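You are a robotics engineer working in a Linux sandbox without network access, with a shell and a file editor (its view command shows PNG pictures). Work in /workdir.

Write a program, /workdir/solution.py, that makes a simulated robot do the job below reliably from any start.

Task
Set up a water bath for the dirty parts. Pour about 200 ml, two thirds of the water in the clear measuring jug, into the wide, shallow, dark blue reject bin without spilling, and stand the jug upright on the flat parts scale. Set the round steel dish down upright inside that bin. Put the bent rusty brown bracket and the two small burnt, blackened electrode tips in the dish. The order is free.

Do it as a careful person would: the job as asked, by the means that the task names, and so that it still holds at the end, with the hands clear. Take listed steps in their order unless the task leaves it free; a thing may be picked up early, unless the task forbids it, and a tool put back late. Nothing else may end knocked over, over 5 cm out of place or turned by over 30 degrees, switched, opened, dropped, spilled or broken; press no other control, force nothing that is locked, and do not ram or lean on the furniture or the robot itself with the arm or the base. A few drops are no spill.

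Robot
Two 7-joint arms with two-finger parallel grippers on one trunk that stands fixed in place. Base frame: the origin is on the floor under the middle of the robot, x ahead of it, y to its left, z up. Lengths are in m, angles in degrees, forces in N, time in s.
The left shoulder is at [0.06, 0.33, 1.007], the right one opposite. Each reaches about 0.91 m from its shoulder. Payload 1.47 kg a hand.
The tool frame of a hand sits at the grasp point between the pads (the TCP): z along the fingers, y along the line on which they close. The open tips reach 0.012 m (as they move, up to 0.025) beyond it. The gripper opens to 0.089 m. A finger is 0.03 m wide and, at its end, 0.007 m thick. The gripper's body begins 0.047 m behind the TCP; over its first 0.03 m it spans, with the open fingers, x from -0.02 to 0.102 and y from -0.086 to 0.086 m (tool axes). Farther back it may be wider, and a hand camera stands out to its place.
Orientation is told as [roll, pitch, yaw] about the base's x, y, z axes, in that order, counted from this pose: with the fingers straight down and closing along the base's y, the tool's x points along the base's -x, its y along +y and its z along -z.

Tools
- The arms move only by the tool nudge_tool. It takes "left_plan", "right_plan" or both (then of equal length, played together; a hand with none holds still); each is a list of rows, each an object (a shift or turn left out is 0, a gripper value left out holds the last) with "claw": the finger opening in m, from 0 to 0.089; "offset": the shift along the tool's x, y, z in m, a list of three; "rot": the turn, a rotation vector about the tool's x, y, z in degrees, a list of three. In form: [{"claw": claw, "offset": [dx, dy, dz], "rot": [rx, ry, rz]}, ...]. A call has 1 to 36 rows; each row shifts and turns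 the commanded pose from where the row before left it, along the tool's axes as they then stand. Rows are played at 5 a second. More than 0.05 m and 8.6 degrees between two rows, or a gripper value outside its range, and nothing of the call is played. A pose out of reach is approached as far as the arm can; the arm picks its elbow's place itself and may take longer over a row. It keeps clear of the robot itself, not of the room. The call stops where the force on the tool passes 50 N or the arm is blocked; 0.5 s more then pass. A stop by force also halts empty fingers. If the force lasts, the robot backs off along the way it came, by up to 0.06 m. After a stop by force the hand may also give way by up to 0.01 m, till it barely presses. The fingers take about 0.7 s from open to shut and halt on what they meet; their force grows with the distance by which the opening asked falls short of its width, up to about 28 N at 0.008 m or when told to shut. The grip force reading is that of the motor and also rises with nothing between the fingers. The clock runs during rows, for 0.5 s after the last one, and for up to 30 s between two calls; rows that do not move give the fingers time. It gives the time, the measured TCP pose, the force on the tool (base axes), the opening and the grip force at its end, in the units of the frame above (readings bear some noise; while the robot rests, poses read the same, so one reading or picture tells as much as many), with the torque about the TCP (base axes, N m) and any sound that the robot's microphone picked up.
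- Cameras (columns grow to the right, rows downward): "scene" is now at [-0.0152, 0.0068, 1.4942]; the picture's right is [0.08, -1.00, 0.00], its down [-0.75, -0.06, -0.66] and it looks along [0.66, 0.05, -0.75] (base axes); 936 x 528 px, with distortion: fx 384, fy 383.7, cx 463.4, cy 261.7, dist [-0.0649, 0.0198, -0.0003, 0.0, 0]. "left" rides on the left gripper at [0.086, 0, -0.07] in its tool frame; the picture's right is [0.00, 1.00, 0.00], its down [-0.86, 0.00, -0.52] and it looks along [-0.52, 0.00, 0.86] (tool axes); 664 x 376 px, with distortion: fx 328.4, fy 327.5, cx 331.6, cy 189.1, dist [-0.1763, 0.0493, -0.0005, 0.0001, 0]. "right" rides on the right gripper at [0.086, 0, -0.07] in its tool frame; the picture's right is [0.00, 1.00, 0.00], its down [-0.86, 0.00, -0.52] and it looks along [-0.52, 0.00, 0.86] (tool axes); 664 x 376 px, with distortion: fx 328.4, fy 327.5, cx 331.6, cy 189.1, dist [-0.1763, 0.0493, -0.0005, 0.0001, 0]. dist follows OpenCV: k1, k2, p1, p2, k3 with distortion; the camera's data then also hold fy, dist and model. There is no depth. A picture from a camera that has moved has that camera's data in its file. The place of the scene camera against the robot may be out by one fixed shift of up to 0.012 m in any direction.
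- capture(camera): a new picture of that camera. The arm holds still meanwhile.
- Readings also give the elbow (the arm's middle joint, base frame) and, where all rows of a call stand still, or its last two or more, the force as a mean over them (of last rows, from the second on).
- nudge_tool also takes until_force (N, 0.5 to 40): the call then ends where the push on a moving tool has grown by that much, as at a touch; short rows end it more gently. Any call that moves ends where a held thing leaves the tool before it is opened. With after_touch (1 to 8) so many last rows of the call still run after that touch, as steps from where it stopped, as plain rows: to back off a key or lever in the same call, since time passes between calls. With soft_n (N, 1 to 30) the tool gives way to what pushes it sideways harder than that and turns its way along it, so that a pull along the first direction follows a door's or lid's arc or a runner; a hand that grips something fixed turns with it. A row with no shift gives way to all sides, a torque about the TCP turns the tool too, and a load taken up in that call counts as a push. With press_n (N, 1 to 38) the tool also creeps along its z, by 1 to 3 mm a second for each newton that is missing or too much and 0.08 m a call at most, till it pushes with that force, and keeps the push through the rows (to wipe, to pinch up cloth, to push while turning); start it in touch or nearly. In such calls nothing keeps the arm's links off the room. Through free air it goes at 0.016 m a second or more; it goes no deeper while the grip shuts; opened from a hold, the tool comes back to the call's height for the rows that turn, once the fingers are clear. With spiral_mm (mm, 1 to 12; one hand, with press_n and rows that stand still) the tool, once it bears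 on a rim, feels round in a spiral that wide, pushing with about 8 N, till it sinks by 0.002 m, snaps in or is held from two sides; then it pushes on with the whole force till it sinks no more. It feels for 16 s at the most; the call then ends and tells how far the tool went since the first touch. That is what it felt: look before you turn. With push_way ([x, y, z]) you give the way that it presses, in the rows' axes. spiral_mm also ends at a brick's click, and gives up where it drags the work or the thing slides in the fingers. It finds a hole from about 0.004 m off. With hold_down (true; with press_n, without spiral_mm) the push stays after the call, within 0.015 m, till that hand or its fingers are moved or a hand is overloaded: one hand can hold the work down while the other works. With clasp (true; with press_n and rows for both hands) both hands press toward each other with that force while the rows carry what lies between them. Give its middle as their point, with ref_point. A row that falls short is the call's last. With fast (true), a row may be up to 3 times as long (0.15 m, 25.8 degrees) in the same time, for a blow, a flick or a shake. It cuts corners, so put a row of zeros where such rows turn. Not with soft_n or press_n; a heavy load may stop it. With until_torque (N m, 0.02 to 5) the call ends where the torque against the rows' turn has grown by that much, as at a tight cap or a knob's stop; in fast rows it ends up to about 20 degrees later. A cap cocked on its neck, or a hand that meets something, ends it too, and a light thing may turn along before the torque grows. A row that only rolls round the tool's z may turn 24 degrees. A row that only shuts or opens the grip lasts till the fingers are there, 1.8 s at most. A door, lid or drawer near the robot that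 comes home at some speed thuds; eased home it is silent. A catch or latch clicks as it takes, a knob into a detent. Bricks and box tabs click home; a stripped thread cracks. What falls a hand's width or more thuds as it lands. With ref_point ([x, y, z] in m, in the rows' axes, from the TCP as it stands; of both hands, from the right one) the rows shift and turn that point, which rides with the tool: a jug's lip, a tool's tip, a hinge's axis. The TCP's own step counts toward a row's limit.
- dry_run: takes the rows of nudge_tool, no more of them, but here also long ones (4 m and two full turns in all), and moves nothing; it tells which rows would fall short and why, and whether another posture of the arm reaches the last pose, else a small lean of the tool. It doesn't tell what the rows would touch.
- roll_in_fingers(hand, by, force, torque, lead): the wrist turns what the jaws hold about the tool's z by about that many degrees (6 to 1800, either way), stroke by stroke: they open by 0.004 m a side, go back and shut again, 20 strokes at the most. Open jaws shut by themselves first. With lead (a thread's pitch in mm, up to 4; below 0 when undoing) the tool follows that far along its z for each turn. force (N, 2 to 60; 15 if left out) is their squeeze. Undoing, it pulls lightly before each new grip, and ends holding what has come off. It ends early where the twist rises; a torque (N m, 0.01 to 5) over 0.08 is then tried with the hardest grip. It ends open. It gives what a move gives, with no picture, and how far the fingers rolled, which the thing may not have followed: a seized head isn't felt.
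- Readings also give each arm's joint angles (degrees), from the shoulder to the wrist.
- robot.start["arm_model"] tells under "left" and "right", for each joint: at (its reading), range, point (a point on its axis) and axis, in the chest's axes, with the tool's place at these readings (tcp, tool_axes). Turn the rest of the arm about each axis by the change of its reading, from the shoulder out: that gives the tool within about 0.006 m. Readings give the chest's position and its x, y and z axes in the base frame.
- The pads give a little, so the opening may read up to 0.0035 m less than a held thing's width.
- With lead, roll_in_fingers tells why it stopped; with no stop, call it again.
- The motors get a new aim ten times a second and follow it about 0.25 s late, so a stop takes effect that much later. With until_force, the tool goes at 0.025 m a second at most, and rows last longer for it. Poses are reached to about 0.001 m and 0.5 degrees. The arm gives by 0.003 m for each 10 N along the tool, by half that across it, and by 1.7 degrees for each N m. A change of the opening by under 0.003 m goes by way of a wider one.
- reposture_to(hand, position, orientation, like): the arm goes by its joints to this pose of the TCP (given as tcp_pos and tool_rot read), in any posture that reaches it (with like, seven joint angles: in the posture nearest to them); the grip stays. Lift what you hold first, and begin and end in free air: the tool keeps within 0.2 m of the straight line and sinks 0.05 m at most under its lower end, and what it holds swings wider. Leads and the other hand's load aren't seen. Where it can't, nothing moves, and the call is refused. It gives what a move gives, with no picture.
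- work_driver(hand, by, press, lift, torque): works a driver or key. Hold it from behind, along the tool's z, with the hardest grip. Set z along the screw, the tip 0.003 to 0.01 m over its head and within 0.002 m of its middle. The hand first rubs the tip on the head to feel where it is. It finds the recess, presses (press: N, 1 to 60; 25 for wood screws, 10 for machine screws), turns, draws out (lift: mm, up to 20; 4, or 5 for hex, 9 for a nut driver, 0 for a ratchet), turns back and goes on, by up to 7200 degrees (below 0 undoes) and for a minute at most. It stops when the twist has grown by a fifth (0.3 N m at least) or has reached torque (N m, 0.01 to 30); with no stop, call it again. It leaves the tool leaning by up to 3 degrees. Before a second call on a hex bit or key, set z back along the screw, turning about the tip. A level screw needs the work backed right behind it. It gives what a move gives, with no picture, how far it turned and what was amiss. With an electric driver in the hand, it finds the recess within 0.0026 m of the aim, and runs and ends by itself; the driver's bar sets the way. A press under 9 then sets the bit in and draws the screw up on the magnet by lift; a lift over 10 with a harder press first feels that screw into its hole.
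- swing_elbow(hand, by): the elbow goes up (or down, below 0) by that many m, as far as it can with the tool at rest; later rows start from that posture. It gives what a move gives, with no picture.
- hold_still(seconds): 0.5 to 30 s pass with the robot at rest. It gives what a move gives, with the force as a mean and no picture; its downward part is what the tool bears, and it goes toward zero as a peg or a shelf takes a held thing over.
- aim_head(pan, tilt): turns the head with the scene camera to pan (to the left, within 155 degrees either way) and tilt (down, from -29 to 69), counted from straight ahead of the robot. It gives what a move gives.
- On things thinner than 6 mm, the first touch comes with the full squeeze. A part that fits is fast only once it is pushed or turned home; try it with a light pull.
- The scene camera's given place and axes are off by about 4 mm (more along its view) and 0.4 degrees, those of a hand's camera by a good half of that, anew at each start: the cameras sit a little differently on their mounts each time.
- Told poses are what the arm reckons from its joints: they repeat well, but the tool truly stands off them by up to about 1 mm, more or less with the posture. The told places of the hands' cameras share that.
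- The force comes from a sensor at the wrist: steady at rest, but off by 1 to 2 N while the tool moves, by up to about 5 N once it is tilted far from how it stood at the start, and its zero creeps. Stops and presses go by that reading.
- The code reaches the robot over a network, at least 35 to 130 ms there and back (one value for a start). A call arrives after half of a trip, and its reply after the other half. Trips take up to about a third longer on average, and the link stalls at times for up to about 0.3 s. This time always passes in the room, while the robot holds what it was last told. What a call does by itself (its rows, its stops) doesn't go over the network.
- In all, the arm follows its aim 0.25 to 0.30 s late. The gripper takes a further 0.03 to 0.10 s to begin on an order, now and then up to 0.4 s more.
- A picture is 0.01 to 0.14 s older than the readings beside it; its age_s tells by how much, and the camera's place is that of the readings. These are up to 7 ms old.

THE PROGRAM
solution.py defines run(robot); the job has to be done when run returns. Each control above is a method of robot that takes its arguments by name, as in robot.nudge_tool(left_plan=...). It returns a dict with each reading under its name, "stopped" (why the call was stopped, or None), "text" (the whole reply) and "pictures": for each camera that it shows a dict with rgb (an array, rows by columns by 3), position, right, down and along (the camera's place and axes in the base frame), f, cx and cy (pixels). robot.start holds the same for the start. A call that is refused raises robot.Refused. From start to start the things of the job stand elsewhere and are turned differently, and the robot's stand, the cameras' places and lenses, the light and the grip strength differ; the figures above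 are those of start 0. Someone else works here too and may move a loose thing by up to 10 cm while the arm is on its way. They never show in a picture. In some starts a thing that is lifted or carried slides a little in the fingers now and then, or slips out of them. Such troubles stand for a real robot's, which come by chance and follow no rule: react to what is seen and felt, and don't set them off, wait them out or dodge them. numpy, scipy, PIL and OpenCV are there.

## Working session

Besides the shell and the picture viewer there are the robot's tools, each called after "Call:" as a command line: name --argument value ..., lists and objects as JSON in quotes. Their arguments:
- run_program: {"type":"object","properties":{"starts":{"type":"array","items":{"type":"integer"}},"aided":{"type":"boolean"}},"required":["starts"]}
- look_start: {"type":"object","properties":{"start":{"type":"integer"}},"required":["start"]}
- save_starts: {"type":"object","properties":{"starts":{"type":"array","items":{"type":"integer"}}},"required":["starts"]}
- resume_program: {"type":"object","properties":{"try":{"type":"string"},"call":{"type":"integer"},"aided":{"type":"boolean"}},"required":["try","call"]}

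Start 0 reads:
clock: 0.0
left_tcp_pos: [0.31, 0.2401, 1.2561]
left_tool_rot: [-0.1, 0.0, 0.1]
left_ft_force: [0.0, 0.0, 0.0]
left_wrist_torque: [0.0, 0.0, 0.0]
left_finger_gap: 0.0888
left_grip_force: 0.0
left_joint angles: [47.4, -29.6, -14.8, 93.3, -8.0, 115.2, -148.9]
left_elbow: [0.0019, 0.413, 1.2871]
right_tcp_pos: [0.3048, -0.0985, 1.2985]
right_tool_rot: [0.0, 0.0, 0.0]
right_ft_force: [0.0, 0.0, 0.0]
right_wrist_torque: [0.0, 0.0, 0.0]
right_finger_gap: 0.0888
right_grip_force: 0.1
right_joint angles: [38.1, -9.2, 4.2, 68.6, 0.8, 120.6, -137.3]
right_elbow: [0.0621, -0.324, 1.305]
chest position: [0.0, 0.0, 1.0069]
chest axes: [[1.0, 0.0, 0.0], [0.0, 1.0, 0.0], [0.0, 0.0, 1.0]]
head pan, tilt: [4.4, 48.5]
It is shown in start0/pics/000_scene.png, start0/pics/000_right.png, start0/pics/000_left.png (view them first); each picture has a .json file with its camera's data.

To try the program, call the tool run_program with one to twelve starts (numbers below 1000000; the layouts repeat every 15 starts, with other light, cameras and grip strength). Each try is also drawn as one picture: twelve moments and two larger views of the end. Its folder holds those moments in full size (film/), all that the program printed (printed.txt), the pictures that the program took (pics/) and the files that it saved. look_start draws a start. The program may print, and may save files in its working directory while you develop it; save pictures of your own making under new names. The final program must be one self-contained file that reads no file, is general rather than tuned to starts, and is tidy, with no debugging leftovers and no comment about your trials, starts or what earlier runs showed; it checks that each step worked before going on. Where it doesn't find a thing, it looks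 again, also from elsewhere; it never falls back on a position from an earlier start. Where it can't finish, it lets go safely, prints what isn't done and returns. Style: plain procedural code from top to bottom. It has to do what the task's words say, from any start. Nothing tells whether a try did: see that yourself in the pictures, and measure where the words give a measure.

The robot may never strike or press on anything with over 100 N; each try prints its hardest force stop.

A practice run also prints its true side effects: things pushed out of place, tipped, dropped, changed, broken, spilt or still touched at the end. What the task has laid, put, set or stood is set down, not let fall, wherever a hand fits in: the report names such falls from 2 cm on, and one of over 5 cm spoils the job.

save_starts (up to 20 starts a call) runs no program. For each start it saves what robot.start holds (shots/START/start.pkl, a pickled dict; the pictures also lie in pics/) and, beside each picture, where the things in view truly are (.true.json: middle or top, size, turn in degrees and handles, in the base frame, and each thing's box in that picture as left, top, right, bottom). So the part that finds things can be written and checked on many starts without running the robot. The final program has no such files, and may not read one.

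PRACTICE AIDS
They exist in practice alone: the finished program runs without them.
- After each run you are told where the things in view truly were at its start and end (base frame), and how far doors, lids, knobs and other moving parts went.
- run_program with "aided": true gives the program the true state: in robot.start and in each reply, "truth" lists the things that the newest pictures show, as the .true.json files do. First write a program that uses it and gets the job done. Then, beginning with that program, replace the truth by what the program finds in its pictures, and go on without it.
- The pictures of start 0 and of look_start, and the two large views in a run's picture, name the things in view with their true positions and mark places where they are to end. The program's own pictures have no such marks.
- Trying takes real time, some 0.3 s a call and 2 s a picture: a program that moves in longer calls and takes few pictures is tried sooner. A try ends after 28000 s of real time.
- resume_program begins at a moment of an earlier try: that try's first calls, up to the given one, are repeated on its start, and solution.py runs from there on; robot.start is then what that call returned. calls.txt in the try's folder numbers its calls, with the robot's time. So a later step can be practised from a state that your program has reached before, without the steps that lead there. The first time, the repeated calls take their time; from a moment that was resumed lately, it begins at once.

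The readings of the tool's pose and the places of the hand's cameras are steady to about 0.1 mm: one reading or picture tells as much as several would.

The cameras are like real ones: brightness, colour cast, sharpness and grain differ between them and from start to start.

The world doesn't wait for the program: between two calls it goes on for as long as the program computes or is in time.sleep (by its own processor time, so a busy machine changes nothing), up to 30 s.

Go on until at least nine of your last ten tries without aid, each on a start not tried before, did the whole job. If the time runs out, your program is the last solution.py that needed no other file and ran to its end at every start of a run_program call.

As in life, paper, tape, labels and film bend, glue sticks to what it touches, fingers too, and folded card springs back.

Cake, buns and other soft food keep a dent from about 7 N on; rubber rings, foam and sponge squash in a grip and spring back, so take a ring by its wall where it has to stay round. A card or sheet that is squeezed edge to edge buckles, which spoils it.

```bash
cd /workdir; ls -laR . | head -50; cat start0/pics/*.json; nproc; free -g; python3 -c "import cv2, numpy, scipy; print(cv2.__version__, numpy.__version__, scipy.__version__)"
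```

```text
.:
total 16
drwxr-xr-x  4 agent agent 4096 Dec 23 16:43 .
drwxr-xr-x 22 root  root  4096 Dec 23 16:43 ..
drwxr-xr-x  2 agent agent 4096 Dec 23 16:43 pics
drwxr-xr-x  3 agent agent 4096 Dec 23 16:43 start0

./pics:
total 8
drwxr-xr-x 2 agent agent 4096 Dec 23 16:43 .
drwxr-xr-x 4 agent agent 4096 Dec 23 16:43 ..

./start0:
total 12
drwxr-xr-x 3 agent agent 4096 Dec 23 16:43 .
drwxr-xr-x 4 agent agent 4096 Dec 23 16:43 ..
drwxr-xr-x 2 agent agent 4096 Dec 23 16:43 pics

./start0/pics:
total 1276
drwxr-xr-x 2 agent agent   4096 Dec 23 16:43 .
drwxr-xr-x 3 agent agent   4096 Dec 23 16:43 ..
-rw-r--r-- 1 agent agent    274 Jan  1  1970 000_left.json
-rw-r--r-- 1 agent agent 344657 Jan  1  1970 000_left.png
-rw-r--r-- 1 agent agent    275 Jan  1  1970 000_right.json
-rw-r--r-- 1 agent agent 321262 Jan  1  1970 000_right.png
-rw-r--r-- 1 agent agent    271 Jan  1  1970 000_scene.json
-rw-r--r-- 1 agent agent 613055 Jan  1  1970 000_scene.png
{"position": [0.2242, 0.2401, 1.3271], "right": [-0.0005, 1.0, 0.001], "down": [0.8561, -0.0001, 0.5168], "along": [0.5168, 0.0012, -0.8561], "f": 328.4, "cx": 331.6, "cy": 189.1, "fy": 327.5, "dist": [-0.1763, 0.0493, -0.0005, 0.0001, 0], "model": "radial", "age_s": 0.027}{"position": [0.2192, -0.0987, 1.3691], "right": [0.0016, 1.0, 0.0023], "down": [0.8563, -0.0025, 0.5164], "along": [0.5164, 0.0011, -0.8563], "f": 328.4, "cx": 331.6, "cy": 189.1, "fy": 327.5, "dist": [-0.1763, 0.0493, -0.0005, 0.0001, 0], "model": "radial", "age_s": 0.038}{"position": [-0.0152, 0.0068, 1.4942], "right": [0.0776, -0.997, 0.0], "down": [-0.7472, -0.0581, -0.662], "along": [0.66, 0.0513, -0.7495], "f": 384.0, "cx": 463.4, "cy": 261.7, "fy": 383.7, "dist": [-0.0649, 0.0198, -0.0003, 0.0, 0], "model": "radial", "age_s": 0.054}2
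               total        used        free      shared  buff/cache   available
Mem:               3           0           3           0           0           3
Swap:              0           0           0
4.12.0 2.3.5 1.16.1
```

View /workdir/start0/pics/000_scene.png

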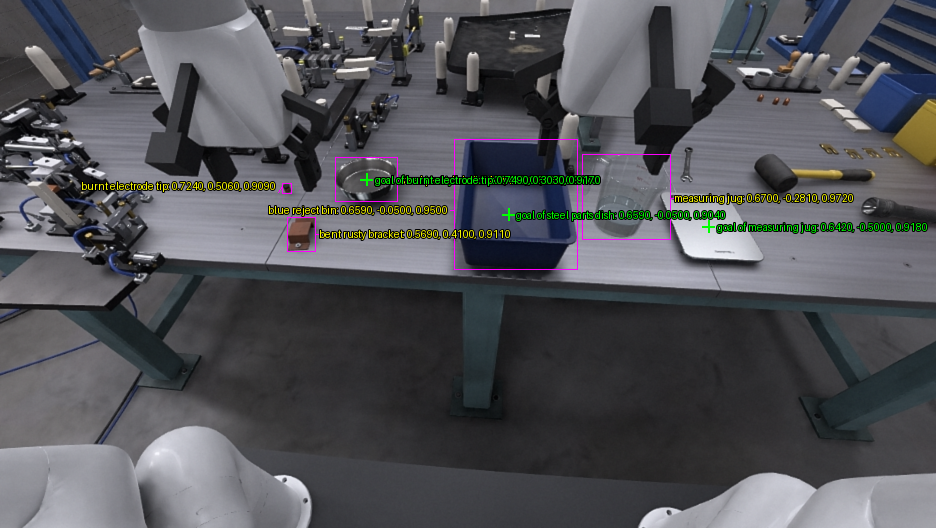

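View /workdir/start0/pics/000_right.png

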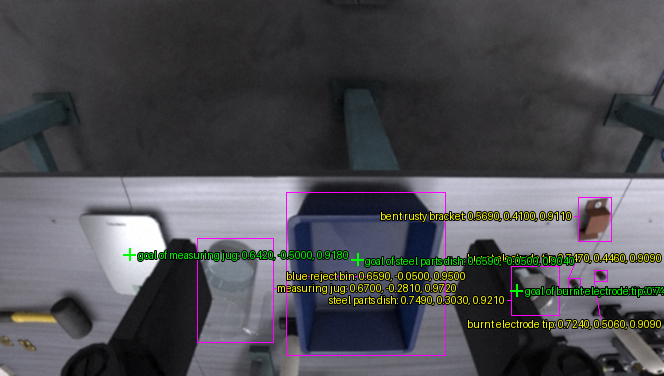

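View /workdir/start0/pics/000_left.png

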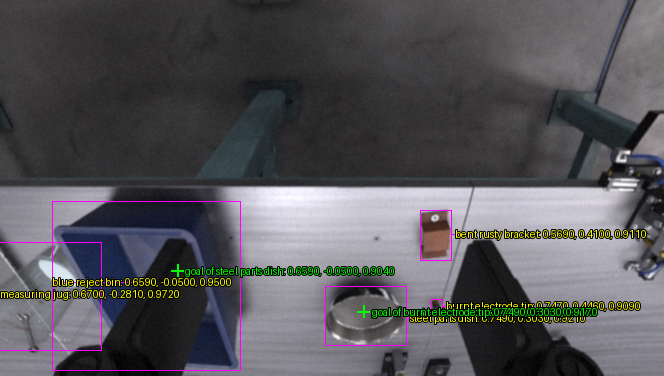

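Call:
save_starts --starts '[0,1,2,3,4,5,6,7,8,9,10,11,12,13,14]'

```text
shots/0: start.pkl, pics/000_scene.true.json, pics/000_right.true.json, pics/000_left.true.json
shots/1: start.pkl, pics/000_scene.true.json, pics/000_right.true.json, pics/000_left.true.json
shots/2: start.pkl, pics/000_scene.true.json, pics/000_right.true.json, pics/000_left.true.json
shots/3: start.pkl, pics/000_scene.true.json, pics/000_right.true.json, pics/000_left.true.json
shots/4: start.pkl, pics/000_scene.true.json, pics/000_right.true.json, pics/000_left.true.json
shots/5: start.pkl, pics/000_scene.true.json, pics/000_right.true.json, pics/000_left.true.json
shots/6: start.pkl, pics/000_scene.true.json, pics/000_right.true.json, pics/000_left.true.json
shots/7: start.pkl, pics/000_scene.true.json, pics/000_right.true.json, pics/000_left.true.json
shots/8: start.pkl, pics/000_scene.true.json, pics/000_right.true.json, pics/000_left.true.json
shots/9: start.pkl, pics/000_scene.true.json, pics/000_right.true.json, pics/000_left.true.json
shots/10: start.pkl, pics/000_scene.true.json, pics/000_right.true.json, pics/000_left.true.json
shots/11: start.pkl, pics/000_scene.true.json, pics/000_right.true.json, pics/000_left.true.json
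shots/12: start.pkl, pics/000_scene.true.json, pics/000_right.true.json, pics/000_left.true.json
shots/13: start.pkl, pics/000_scene.true.json, pics/000_right.true.json, pics/000_left.true.json
shots/14: start.pkl, pics/000_scene.true.json, pics/000_right.true.json, pics/000_left.true.json
```

```bash
cd /workdir; ls -R shots/0; cat shots/0/pics/000_scene.true.json; echo; cat shots/0/pics/000_right.true.json; echo; python3 -c "
import pickle
d=pickle.load(open('shots/0/start.pkl','rb'))
for k,v in d.items():
    if k=='pictures':
        for c,p in v.items():
            print(c,{a:(b if a!='rgb' else b.shape) for a,b in p.items()})
    else: print(k,':',v)
"
```

```text
shots/0:
pics
start.pkl

shots/0/pics:
000_left.json
000_left.png
000_left.true.json
000_right.json
000_right.png
000_right.true.json
000_scene.json
000_scene.png
000_scene.true.json
{"time_s": 0.0, "things": [{"name": "measuring jug", "centre": [0.67, -0.281, 0.972], "size": [0.173, 0.12, 0.145], "yaw": 46.0, "tilt": 0, "foot_top_z": [0.9, 1.045], "handles": [[0.726, -0.224, 0.98]], "box": [582, 154, 670, 239]}, {"name": "blue reject bin", "centre": [0.659, -0.05, 0.95], "size": [0.21, 0.33, 0.1], "yaw": -90.0, "tilt": 0, "foot_top_z": [0.9, 1.0], "box": [454, 139, 577, 269]}, {"name": "parts scale pan", "top": [0.642, -0.5, 0.918], "size": [0.146, 0.14], "yaw": 90.0}, {"name": "steel parts dish", "centre": [0.749, 0.303, 0.921], "size": [0.15, 0.146, 0.042], "yaw": -133.0, "tilt": 0, "foot_top_z": [0.9, 0.942], "box": [335, 157, 397, 201]}, {"name": "reject bin", "top": [0.659, -0.05, 0.904], "size": [0.178, 0.298], "yaw": -90.0}, {"name": "bent rusty bracket", "centre": [0.569, 0.41, 0.911], "size": [0.09, 0.044, 0.022], "yaw": 8.0, "tilt": 0, "foot_top_z": [0.9, 0.922], "box": [287, 217, 315, 251]},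 {"name": "burnt electrode tip", "centre": [0.747, 0.446, 0.909], "size": [0.018, 0.018, 0.018], "yaw": 48.0, "tilt": 0, "foot_top_z": [0.9, 0.918]}, {"name": "burnt electrode tip", "centre": [0.724, 0.506, 0.909], "size": [0.018, 0.018, 0.018], "yaw": -165.0, "tilt": 0, "foot_top_z": [0.9, 0.918], "box": [282, 183, 291, 193]}]}
{"time_s": 0.0, "things": [{"name": "measuring jug", "centre": [0.67, -0.281, 0.972], "size": [0.173, 0.12, 0.145], "yaw": 46.0, "tilt": 0, "foot_top_z": [0.9, 1.045], "handles": [[0.726, -0.224, 0.98]], "box": [197, 238, 273, 342]}, {"name": "blue reject bin", "centre": [0.659, -0.05, 0.95], "size": [0.21, 0.33, 0.1], "yaw": -90.0, "tilt": 0, "foot_top_z": [0.9, 1.0], "box": [286, 192, 445, 355]}, {"name": "parts scale pan", "top": [0.642, -0.5, 0.918], "size": [0.146, 0.14], "yaw": 90.0}, {"name": "steel parts dish", "centre": [0.749, 0.303, 0.921], "size": [0.15, 0.146, 0.042], "yaw": -133.0, "tilt": 0, "foot_top_z": [0.9, 0.942], "box": [511, 266, 559, 315]}, {"name": "reject bin", "top": [0.659, -0.05, 0.904], "size": [0.178, 0.298], "yaw": -90.0}, {"name": "bent rusty bracket", "centre": [0.569, 0.41, 0.911], "size": [0.09, 0.044, 0.022], "yaw": 8.0, "tilt": 0, "foot_top_z": [0.9, 0.922], "box": [578, 197, 611, 241]}, {"name": "burnt electrode tip", "centre": [0.747, 0.446, 0.909], "size": [0.018, 0.018, 0.018], "yaw": 48.0, "tilt": 0, "foot_top_z": [0.9, 0.918], "box": [568, 278, 580, 289]}, {"name": "burnt electrode tip", "centre": [0.724, 0.506, 0.909], "size": [0.018, 0.018, 0.018], "yaw": -165.0, "tilt": 0, "foot_top_z": [0.9, 0.918], "box": [594, 270, 607, 281]}]}
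stopped : None
text : clock: 0.0
left_tcp_pos: [0.31, 0.2401, 1.2561]
left_tool_rot: [-0.1, 0.0, 0.1]
left_ft_force: [0.0, 0.0, 0.0]
left_wrist_torque: [0.0, 0.0, 0.0]
left_finger_gap: 0.0888
left_grip_force: 0.0
left_joint angles: [47.4, -29.6, -14.8, 93.3, -8.0, 115.2, -148.9]
left_elbow: [0.0019, 0.413, 1.2871]
right_tcp_pos: [0.3048, -0.0985, 1.2985]
right_tool_rot: [0.0, 0.0, 0.0]
right_ft_force: [0.0, 0.0, 0.0]
right_wrist_torque: [0.0, 0.0, 0.0]
right_finger_gap: 0.0888
right_grip_force: 0.1
right_joint angles: [38.1, -9.2, 4.2, 68.6, 0.8, 120.6, -137.3]
right_elbow: [0.0621, -0.324, 1.305]
chest position: [0.0, 0.0, 1.0069]
chest axes: [[1.0, 0.0, 0.0], [0.0, 1.0, 0.0], [0.0, 0.0, 1.0]]
head pan, tilt: [4.4, 48.5]
clock : 0.0
left_tcp_pos : [0.31, 0.2401, 1.2561]
left_tool_rot : [-0.1, 0.0, 0.1]
left_ft_force : [0.0, 0.0, 0.0]
left_wrist_torque : [0.0, 0.0, 0.0]
left_finger_gap : 0.0888
left_grip_force : 0.0
left_joint angles : [47.4, -29.6, -14.8, 93.3, -8.0, 115.2, -148.9]
left_elbow : [0.0019, 0.413, 1.2871]
right_tcp_pos : [0.3048, -0.0985, 1.2985]
right_tool_rot : [0.0, 0.0, 0.0]
right_ft_force : [0.0, 0.0, 0.0]
right_wrist_torque : [0.0, 0.0, 0.0]
right_finger_gap : 0.0888
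right_grip_force : 0.1
right_joint angles : [38.1, -9.2, 4.2, 68.6, 0.8, 120.6, -137.3]
right_elbow : [0.0621, -0.324, 1.305]
chest position : [0.0, 0.0, 1.0069]
chest axes : [[1.0, 0.0, 0.0], [0.0, 1.0, 0.0], [0.0, 0.0, 1.0]]
head pan, tilt : [4.4, 48.5]
scene {'position': array([-0.0152,  0.0068,  1.4942]), 'right': array([ 0.0776, -0.997 ,  0.    ]), 'down': array([-0.7472, -0.0581, -0.662 ]), 'along': array([ 0.66  ,  0.0513, -0.7495]), 'f': 384.0, 'cx': 463.4, 'cy': 261.7, 'fy': 383.7, 'dist': array([-0.0649,  0.0198, -0.0003,  0.    ,  0.    ]), 'model': 'radial', 'age_s': 0.054, 'rgb': (528, 936, 3)}
right {'position': array([ 0.2192, -0.0987,  1.3691]), 'right': array([0.0016, 1.    , 0.0023]), 'down': array([ 0.8563, -0.0025,  0.5164]), 'along': array([ 0.5164,  0.0011, -0.8563]), 'f': 328.4, 'cx': 331.6, 'cy': 189.1, 'fy': 327.5, 'dist': array([-1.763e-01,  4.930e-02, -5.000e-04,  1.000e-04,  0.000e+00]), 'model': 'radial', 'age_s': 0.038, 'rgb': (376, 664, 3)}
left {'position': array([0.2242, 0.2401, 1.3271]), 'right': array([-5.e-04,  1.e+00,  1.e-03]), 'down': array([ 8.561e-01, -1.000e-04,  5.168e-01]), 'along': array([ 0.5168,  0.0012, -0.8561]), 'f': 328.4, 'cx': 331.6, 'cy': 189.1, 'fy': 327.5, 'dist': array([-1.763e-01,  4.930e-02, -5.000e-04,  1.000e-04,  0.000e+00]), 'model': 'radial', 'age_s': 0.027, 'rgb': (376, 664, 3)}
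arm_model : {'left': {'at': [47.42, -29.59, -14.81, 93.27, -7.96, 115.24, -148.88], 'range': [[-175.0, 175.0], [-116.0, 118.0], [-175.0, 175.0], [-3.0, 181.0], [-175.0, 175.0], [-95.0, 178.0], [-175.0, 175.0]], 'point': [[0.06, 0.33, 0.0], [0.06, 0.33, 0.0], [-0.0379, 0.4365, 0.2548], [0.0019, 0.4131, 0.2799], [0.2447, 0.2796, 0.4955], [0.2447, 0.2796, 0.4955], [0.3099, 0.2403, 0.3986]], 'axis': [[0.0, 0.0, -1.0], [0.7363, 0.6766, 0.0], [0.3341, -0.3636, -0.8696], [0.5615, 0.8178, -0.1262], [-0.7749, 0.4661, -0.427], [0.5159, 0.8567, -0.001], [-0.0001, 0.0012, 1.0]], 'slides': [False, False, False, False, False, False, False], 'tcp': [0.3099, 0.2401, 0.2488], 'tool_axes': [[-1.0, -0.0011, -0.0001], [-0.0011, 1.0, -0.0012], [0.0001, -0.0012, -1.0]]}, 'right': {'at': [38.07, -9.18, 4.18, 68.61, 0.8, 120.56, -137.35], 'range': [[-175.0, 175.0], [-116.0, 118.0], [-175.0, 175.0], [-3.0, 181.0], [-175.0, 175.0], [-95.0, 178.0], [-175.0, 175.0]], 'point': [[0.06, -0.33, 0.0], [0.06, -0.33, 0.0], [0.0232, -0.3588, 0.2893], [0.0616, -0.3239, 0.2976], [0.249, -0.1502, 0.5384], [0.249, -0.1502, 0.5384], [0.3049, -0.0987, 0.4414]], 'axis': [[0.0, 0.0, 1.0], [-0.6167, 0.7872, 0.0], [-0.1255, -0.0983, 0.9872], [-0.6716, 0.7408, -0.0116], [0.6341, 0.5828, 0.5082], [-0.6769, 0.736, 0.0004], [-0.0005, 0.0001, -1.0]], 'slides': [False, False, False, False, False, False, False], 'tcp': [0.3048, -0.0987, 0.2916], 'tool_axes': [[-1.0, 0.0009, 0.0005], [0.0009, 1.0, 0.0001], [-0.0005, 0.0001, -1.0]]}}
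```

```bash
cd /workdir; python3 -c "
import json,pickle
for s in range(15):
    d=pickle.load(open(f'shots/{s}/start.pkl','rb'))
    print('---',s,d['left_tcp_pos'],d['left_tool_rot'],d['right_tcp_pos'],d['right_tool_rot'],d['head pan, tilt'],d['chest position'],d['pictures']['scene']['position'],d['pictures']['scene']['f'],d['pictures']['left']['f'])
    seen={}
    for c in ['scene','left','right']:
        for t in json.load(open(f'shots/{s}/pics/000_{c}.true.json'))['things']:
            seen[(t['name'],tuple(t.get('centre',t.get('top'))))]=t
    for k,t in sorted(seen.items()):
        print('  ',t['name'],t.get('centre',t.get('top')),t['size'],t['yaw'],t.get('tilt'),t.get('foot_top_z'),t.get('handles',''))
"
python3 -c "
from PIL import Image
for k in range(3):
    W=Image.new('RGB',(936*2,528*3))
    for i in range(6):
        s=k*6+i
        if s>14: break
        W.paste(Image.open(f'/workdir/shots/{s}/pics/000_scene.png'),((i%2)*936,(i//2)*528))
    W.save(f'/workdir/m{k}.png')
"
```

```text
--- 0 [0.31, 0.2401, 1.2561] [-0.1, 0.0, 0.1] [0.3048, -0.0985, 1.2985] [0.0, 0.0, 0.0] [4.4, 48.5] [0.0, 0.0, 1.0069] [-0.0152  0.0068  1.4942] 384.0 328.4
   bent rusty bracket [0.569, 0.41, 0.911] [0.09, 0.044, 0.022] 8.0 0 [0.9, 0.922] 
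   blue reject bin [0.659, -0.05, 0.95] [0.21, 0.33, 0.1] -90.0 0 [0.9, 1.0] 
   burnt electrode tip [0.724, 0.506, 0.909] [0.018, 0.018, 0.018] -165.0 0 [0.9, 0.918] 
   burnt electrode tip [0.747, 0.446, 0.909] [0.018, 0.018, 0.018] 48.0 0 [0.9, 0.918] 
   measuring jug [0.67, -0.281, 0.972] [0.173, 0.12, 0.145] 46.0 0 [0.9, 1.045] [[0.726, -0.224, 0.98]]
   parts scale pan [0.642, -0.5, 0.918] [0.146, 0.14] 90.0 None None 
   reject bin [0.659, -0.05, 0.904] [0.178, 0.298] -90.0 None None 
   steel parts dish [0.749, 0.303, 0.921] [0.15, 0.146, 0.042] -133.0 0 [0.9, 0.942] 
--- 1 [0.2716, 0.2826, 1.2781] [-0.1, -0.1, 0.1] [0.3266, -0.33, 1.2291] [0.0, 0.1, -0.1] [40.3, 51.2] [-0.0001, 0.0001, 1.007] [-0.0377  0.0544  1.4902] 344.6 328.4
   bent rusty bracket [0.266, 0.967, 0.911] [0.09, 0.044, 0.022] -10.0 0 [0.9, 0.922] 
   blue reject bin [0.426, 0.493, 0.95] [0.21, 0.33, 0.1] -24.0 0 [0.9, 1.0] 
   burnt electrode tip [0.132, 0.814, 0.909] [0.018, 0.018, 0.018] 32.0 0 [0.9, 0.918] 
   measuring jug [0.68, 0.274, 0.972] [0.173, 0.12, 0.145] -122.0 0 [0.9, 1.045] [[0.637, 0.206, 0.98]]
   parts scale pan [0.783, 0.124, 0.918] [0.146, 0.14] 135.0 None None 
   reject bin [0.426, 0.493, 0.904] [0.178, 0.298] -24.0 None None 
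   steel parts dish [0.223, 0.668, 0.921] [0.15, 0.146, 0.042] 135.0 0 [0.9, 0.942] 
--- 2 [0.2987, 0.2532, 1.2742] [0.0, 0.0, 0.0] [0.3192, -0.0287, 1.2113] [0.0, -0.1, 0.0] [1.0, 34.4] [-0.0002, 0.0001, 1.007] [-0.0027  0.0017  1.5174] 383.4 328.4
   bent rusty bracket [0.817, 0.386, 0.911] [0.09, 0.044, 0.022] 47.0 0 [0.9, 0.922] 
   blue reject bin [0.671, 0.101, 0.95] [0.21, 0.33, 0.1] 110.0 0 [0.9, 1.0] 
   burnt electrode tip [0.641, 0.666, 0.909] [0.018, 0.018, 0.018] 142.0 0 [0.9, 0.918] 
   burnt electrode tip [0.702, 0.45, 0.909] [0.018, 0.018, 0.018] 10.0 0 [0.9, 0.918] 
   measuring jug [0.58, -0.247, 0.972] [0.173, 0.12, 0.145] 168.0 0 [0.9, 1.045] [[0.501, -0.23, 0.98]]
   parts scale pan [0.642, -0.43, 0.918] [0.146, 0.14] 90.0 None None 
   reject bin [0.671, 0.101, 0.904] [0.178, 0.298] 110.0 None None 
   steel parts dish [0.63, 0.35, 0.921] [0.15, 0.146, 0.042] 90.0 0 [0.9, 0.942] 
--- 3 [0.3277, 0.2143, 1.2838] [0.0, 0.1, 0.0] [0.3101, -0.0828, 1.2416] [0.3, 0.1, -0.1] [-1.6, 41.0] [-0.0001, 0.0, 1.0071] [-0.0077 -0.0026  1.5061] 433.0 328.4
   bent rusty bracket [0.829, 0.16, 0.911] [0.09, 0.044, 0.022] -174.0 0 [0.9, 0.922] 
   blue reject bin [0.641, -0.109, 0.95] [0.21, 0.33, 0.1] -108.0 0 [0.9, 1.0] 
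   burnt electrode tip [0.55, 0.581, 0.909] [0.018, 0.018, 0.018] 43.0 0 [0.9, 0.918] 
   burnt electrode tip [0.749, 0.42, 0.909] [0.018, 0.018, 0.018] 81.0 0 [0.9, 0.918] 
   measuring jug [0.561, -0.34, 0.972] [0.173, 0.12, 0.145] -1.0 0 [0.9, 1.045] [[0.641, -0.341, 0.98]]
   parts scale pan [0.642, -0.561, 0.918] [0.146, 0.14] 90.0 None None 
   reject bin [0.641, -0.109, 0.904] [0.178, 0.298] -108.0 None None 
   steel parts dish [0.609, 0.22, 0.921] [0.15, 0.146, 0.042] -106.0 0 [0.9, 0.942] 
--- 4 [0.2712, 0.282, 1.2413] [0.0, 0.0, 0.0] [0.3381, -0.4234, 1.2111] [0.0, -0.1, -0.1] [10.8, 44.8] [0.0001, -0.0, 1.007] [-0.0127  0.017   1.5001] 425.3 328.4
   bent rusty bracket [0.796, 0.459, 0.911] [0.09, 0.044, 0.022] -153.0 0 [0.9, 0.922] 
   blue reject bin [0.692, 0.218, 0.95] [0.21, 0.33, 0.1] 89.0 0 [0.9, 1.0] 
   burnt electrode tip [0.611, 0.762, 0.909] [0.018, 0.018, 0.018] 160.0 0 [0.9, 0.918] 
   burnt electrode tip [0.642, 0.581, 0.909] [0.018, 0.018, 0.018] -107.0 0 [0.9, 0.918] 
   measuring jug [0.662, -0.104, 0.972] [0.173, 0.12, 0.145] 15.0 0 [0.9, 1.045] [[0.74, -0.083, 0.98]]
   parts scale pan [0.692, -0.328, 0.918] [0.146, 0.14] 90.0 None None 
   reject bin [0.692, 0.218, 0.904] [0.178, 0.298] 89.0 None None 
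   steel parts dish [0.613, 0.465, 0.921] [0.15, 0.146, 0.042] 3.0 0 [0.9, 0.942] 
--- 5 [0.2815, 0.2713, 1.2665] [0.1, 0.1, 0.0] [0.318, -0.0385, 1.2114] [0.1, -0.1, 0.1] [7.7, 49.4] [-0.0, 0.0001, 1.0069] [-0.0166  0.0115  1.4929] 457.3 328.4
   bent rusty bracket [0.818, 0.421, 0.911] [0.09, 0.044, 0.022] 64.0 0 [0.9, 0.922] 
   blue reject bin [0.59, 0.012, 0.95] [0.21, 0.33, 0.1] -96.0 0 [0.9, 1.0] 
   burnt electrode tip [0.444, 0.364, 0.909] [0.018, 0.018, 0.018] 70.0 0 [0.9, 0.918] 
   burnt electrode tip [0.462, 0.671, 0.909] [0.018, 0.018, 0.018] -9.0 0 [0.9, 0.918] 
   measuring jug [0.503, -0.261, 0.972] [0.173, 0.12, 0.145] -179.0 0 [0.9, 1.045] [[0.423, -0.262, 0.98]]
   parts scale pan [0.554, -0.43, 0.918] [0.146, 0.14] 90.0 None None 
   reject bin [0.59, 0.012, 0.904] [0.178, 0.298] -96.0 None None 
   steel parts dish [0.614, 0.355, 0.921] [0.15, 0.146, 0.042] -76.0 0 [0.9, 0.942] 
--- 6 [0.2769, 0.277, 1.2587] [-0.1, 0.1, 0.0] [0.4244, -0.4964, 1.2112] [0.0, 0.0, 0.0] [3.7, 30.7] [-0.0, -0.0001, 1.0068] [-7.0000e-04  6.7000e-03  1.5238e+00] 358.4 328.4
   bent rusty bracket [0.875, 0.327, 0.911] [0.09, 0.044, 0.022] -176.0 0 [0.9, 0.922] 
   blue reject bin [0.671, 0.101, 0.95] [0.21, 0.33, 0.1] -4.0 0 [0.9, 1.0] 
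   burnt electrode tip [0.563, 0.717, 0.909] [0.018, 0.018, 0.018] -161.0 0 [0.9, 0.918] 
   measuring jug [0.652, -0.186, 0.972] [0.173, 0.12, 0.145] 39.0 0 [0.9, 1.045] [[0.715, -0.135, 0.98]]
   parts scale [0.71, -0.402, 0.909] [0.17, 0.22, 0.018] 90.0 0 [0.9, 0.918] 
   parts scale pan [0.692, -0.402, 0.918] [0.146, 0.14] 90.0 None None 
   reject bin [0.671, 0.101, 0.904] [0.178, 0.298] -4.0 None None 
   steel parts dish [0.673, 0.409, 0.921] [0.15, 0.146, 0.042] -22.0 0 [0.9, 0.942] 
--- 7 [0.2435, 0.2077, 1.3282] [0.0, -0.1, 0.1] [0.3177, -0.0385, 1.2732] [0.1, 0.0, 0.1] [4.4, 42.6] [0.0001, -0.0002, 1.007] [-0.0094  0.0072  1.5035] 453.3 328.4
   bent rusty bracket [0.819, 0.434, 0.911] [0.09, 0.044, 0.022] 68.0 0 [0.9, 0.922] 
   blue reject bin [0.512, 0.05, 0.95] [0.21, 0.33, 0.1] 180.0 0 [0.9, 1.0] 
   burnt electrode tip [0.462, 0.566, 0.909] [0.018, 0.018, 0.018] 140.0 0 [0.9, 0.918] 
   burnt electrode tip [0.689, 0.56, 0.909] [0.018, 0.018, 0.018] 55.0 0 [0.9, 0.918] 
   measuring jug [0.517, -0.33, 0.972] [0.173, 0.12, 0.145] -164.0 0 [0.9, 1.045] [[0.44, -0.353, 0.98]]
   parts scale pan [0.592, -0.544, 0.918] [0.146, 0.14] 90.0 None None 
   reject bin [0.512, 0.05, 0.904] [0.178, 0.298] 180.0 None None 
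   steel parts dish [0.739, 0.242, 0.921] [0.15, 0.146, 0.042] -123.0 0 [0.9, 0.942] 
--- 8 [0.3328, 0.2069, 1.2806] [-0.1, 0.0, 0.1] [0.3784, -0.1004, 1.211] [0.0, 0.0, 0.0] [-1.7, 39.0] [-0.0001, 0.0001, 1.0071] [-0.0061 -0.0029  1.5095] 345.7 328.4
   bent rusty bracket [0.685, 0.325, 0.911] [0.09, 0.044, 0.022] 10.0 0 [0.9, 0.922] 
   blue reject bin [0.539, -0.022, 0.95] [0.21, 0.33, 0.1] 180.0 0 [0.9, 1.0] 
   burnt electrode tip [0.495, 0.455, 0.909] [0.018, 0.018, 0.018] 146.0 0 [0.9, 0.918] 
   burnt electrode tip [0.73, 0.498, 0.909] [0.018, 0.018, 0.018] 95.0 0 [0.9, 0.918] 
   measuring jug [0.597, -0.309, 0.972] [0.173, 0.12, 0.145] 31.0 0 [0.9, 1.045] [[0.666, -0.268, 0.98]]
   parts scale pan [0.556, -0.53, 0.918] [0.146, 0.14] 90.0 None None 
   reject bin [0.539, -0.022, 0.904] [0.178, 0.298] 180.0 None None 
   steel parts dish [0.414, 0.253, 0.921] [0.15, 0.146, 0.042] -109.0 0 [0.9, 0.942] 
--- 9 [0.2301, 0.2227, 1.3173] [0.0, 0.0, 0.0] [0.3183, 0.037, 1.2109] [0.0, 0.0, 0.0] [10.5, 33.1] [0.0001, -0.0001, 1.007] [-0.0035  0.0182  1.5195] 347.6 328.4
   bent rusty bracket [0.9, 0.336, 0.911] [0.09, 0.044, 0.022] -32.0 0 [0.9, 0.922] 
   blue reject bin [0.616, 0.174, 0.95] [0.21, 0.33, 0.1] -110.0 0 [0.9, 1.0] 
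   burnt electrode tip [0.464, 0.527, 0.909] [0.018, 0.018, 0.018] -145.0 0 [0.9, 0.918] 
   burnt electrode tip [0.485, 0.731, 0.909] [0.018, 0.018, 0.018] 93.0 0 [0.9, 0.918] 
   measuring jug [0.534, -0.11, 0.972] [0.173, 0.12, 0.145] 152.0 0 [0.9, 1.045] [[0.463, -0.072, 0.98]]
   parts scale pan [0.592, -0.304, 0.918] [0.146, 0.14] 90.0 None None 
   reject bin [0.616, 0.174, 0.904] [0.178, 0.298] -110.0 None None 
   steel parts dish [0.588, 0.489, 0.921] [0.15, 0.146, 0.042] 8.0 0 [0.9, 0.942] 
--- 10 [0.2925, 0.1316, 1.2702] [0.0, 0.0, 0.1] [0.3604, -0.1522, 1.2404] [0.0, 0.0, 0.0] [-3.6, 40.1] [-0.0001, 0.0001, 1.007] [-0.0072 -0.006   1.5077] 459.5 328.4
   bent rusty bracket [0.783, 0.158, 0.911] [0.09, 0.044, 0.022] -27.0 0 [0.9, 0.922] 
   blue reject bin [0.513, -0.141, 0.95] [0.21, 0.33, 0.1] 105.0 0 [0.9, 1.0] 
   burnt electrode tip [0.532, 0.457, 0.909] [0.018, 0.018, 0.018] -69.0 0 [0.9, 0.918] 
   burnt electrode tip [0.61, 0.322, 0.909] [0.018, 0.018, 0.018] 44.0 0 [0.9, 0.918] 
   measuring jug [0.591, -0.395, 0.972] [0.173, 0.12, 0.145] 151.0 0 [0.9, 1.045] [[0.521, -0.356, 0.98]]
   parts scale pan [0.542, -0.635, 0.918] [0.146, 0.14] 90.0 None None 
   reject bin [0.513, -0.141, 0.904] [0.178, 0.298] 105.0 None None 
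   steel parts dish [0.526, 0.12, 0.921] [0.15, 0.146, 0.042] -90.0 0 [0.9, 0.942] 
--- 11 [0.2855, 0.1447, 1.3199] [0.0, 0.0, 0.0] [0.299, -0.5006, 1.262] [0.1, 0.1, 0.1] [5.6, 31.3] [0.0, -0.0, 1.007] [-1.3000e-03  9.8000e-03  1.5227e+00] 398.3 328.4
   bent rusty bracket [0.757, 0.326, 0.911] [0.09, 0.044, 0.022] 91.0 0 [0.9, 0.922] 
   blue reject bin [0.708, 0.007, 0.95] [0.21, 0.33, 0.1] -91.0 0 [0.9, 1.0] 
   burnt electrode tip [0.579, 0.564, 0.909] [0.018, 0.018, 0.018] -159.0 0 [0.9, 0.918] 
   burnt electrode tip [0.812, 0.322, 0.909] [0.018, 0.018, 0.018] -169.0 0 [0.9, 0.918] 
   measuring jug [0.694, -0.334, 0.972] [0.173, 0.12, 0.145] -79.0 0 [0.9, 1.045] [[0.708, -0.413, 0.98]]
   parts scale pan [0.624, -0.53, 0.918] [0.146, 0.14] 90.0 None None 
   reject bin [0.708, 0.007, 0.904] [0.178, 0.298] -91.0 None None 
   steel parts dish [0.641, 0.207, 0.921] [0.15, 0.146, 0.042] -89.0 0 [0.9, 0.942] 
--- 12 [0.3245, 0.428, 1.255] [0.0, 0.0, 0.0] [0.3178, 0.0408, 1.2335] [0.0, 0.0, 0.0] [10.4, 32.7] [-0.0, -0.0001, 1.0069] [-0.0033  0.0182  1.5203] 407.3 328.4
   bent rusty bracket [0.835, 0.328, 0.911] [0.09, 0.044, 0.022] -95.0 0 [0.9, 0.922] 
   blue reject bin [0.579, 0.231, 0.95] [0.21, 0.33, 0.1] -176.0 0 [0.9, 1.0] 
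   burnt electrode tip [0.513, 0.542, 0.909] [0.018, 0.018, 0.018] -65.0 0 [0.9, 0.918] 
   burnt electrode tip [0.57, 0.697, 0.909] [0.018, 0.018, 0.018] 150.0 0 [0.9, 0.918] 
   measuring jug [0.565, -0.055, 0.972] [0.173, 0.12, 0.145] 2.0 0 [0.9, 1.045] [[0.645, -0.053, 0.98]]
   parts scale pan [0.642, -0.259, 0.918] [0.146, 0.14] 90.0 None None 
   reject bin [0.579, 0.231, 0.904] [0.178, 0.298] -176.0 None None 
   steel parts dish [0.63, 0.521, 0.921] [0.15, 0.146, 0.042] 90.0 0 [0.9, 0.942] 
--- 13 [0.2752, 0.1632, 1.3119] [0.1, 0.0, -0.2] [0.3144, -0.0586, 1.2624] [0.0, 0.0, 0.0] [-2.3, 34.5] [-0.0, -0.0001, 1.0071] [-0.0028 -0.004   1.5172] 390.8 328.4
   bent rusty bracket [0.824, 0.083, 0.911] [0.09, 0.044, 0.022] 88.0 0 [0.9, 0.922] 
   blue reject bin [0.539, -0.072, 0.95] [0.21, 0.33, 0.1] 0.0 0 [0.9, 1.0] 
   burnt electrode tip [0.466, 0.564, 0.909] [0.018, 0.018, 0.018] 32.0 0 [0.9, 0.918] 
   burnt electrode tip [0.56, 0.58, 0.909] [0.018, 0.018, 0.018] -22.0 0 [0.9, 0.918] 
   measuring jug [0.574, -0.364, 0.972] [0.173, 0.12, 0.145] 170.0 0 [0.9, 1.045] [[0.494, -0.35, 0.98]]
   parts scale pan [0.542, -0.541, 0.918] [0.146, 0.14] 90.0 None None 
   reject bin [0.539, -0.072, 0.904] [0.178, 0.298] 0.0 None None 
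   steel parts dish [0.618, 0.412, 0.921] [0.15, 0.146, 0.042] 29.0 0 [0.9, 0.942] 
--- 14 [0.2081, 0.2439, 1.3365] [0.0, -0.1, 0.0] [0.3201, 0.0157, 1.2111] [-0.1, 0.0, 0.0] [0.9, 36.6] [-0.0, -0.0001, 1.0068] [-0.0042  0.0016  1.5135] 356.4 328.4
   bent rusty bracket [0.754, 0.462, 0.911] [0.09, 0.044, 0.022] 50.0 0 [0.9, 0.922] 
   blue reject bin [0.568, 0.16, 0.95] [0.21, 0.33, 0.1] -158.0 0 [0.9, 1.0] 
   burnt electrode tip [0.636, 0.685, 0.909] [0.018, 0.018, 0.018] -19.0 0 [0.9, 0.918] 
   burnt electrode tip [0.704, 0.56, 0.909] [0.018, 0.018, 0.018] -23.0 0 [0.9, 0.918] 
   measuring jug [0.575, -0.119, 0.972] [0.173, 0.12, 0.145] -180.0 0 [0.9, 1.045] [[0.495, -0.119, 0.98]]
   parts scale pan [0.592, -0.318, 0.918] [0.146, 0.14] 90.0 None None 
   reject bin [0.568, 0.16, 0.904] [0.178, 0.298] -158.0 None None 
   steel parts dish [0.502, 0.467, 0.921] [0.15, 0.146, 0.042] -73.0 0 [0.9, 0.942] 
```

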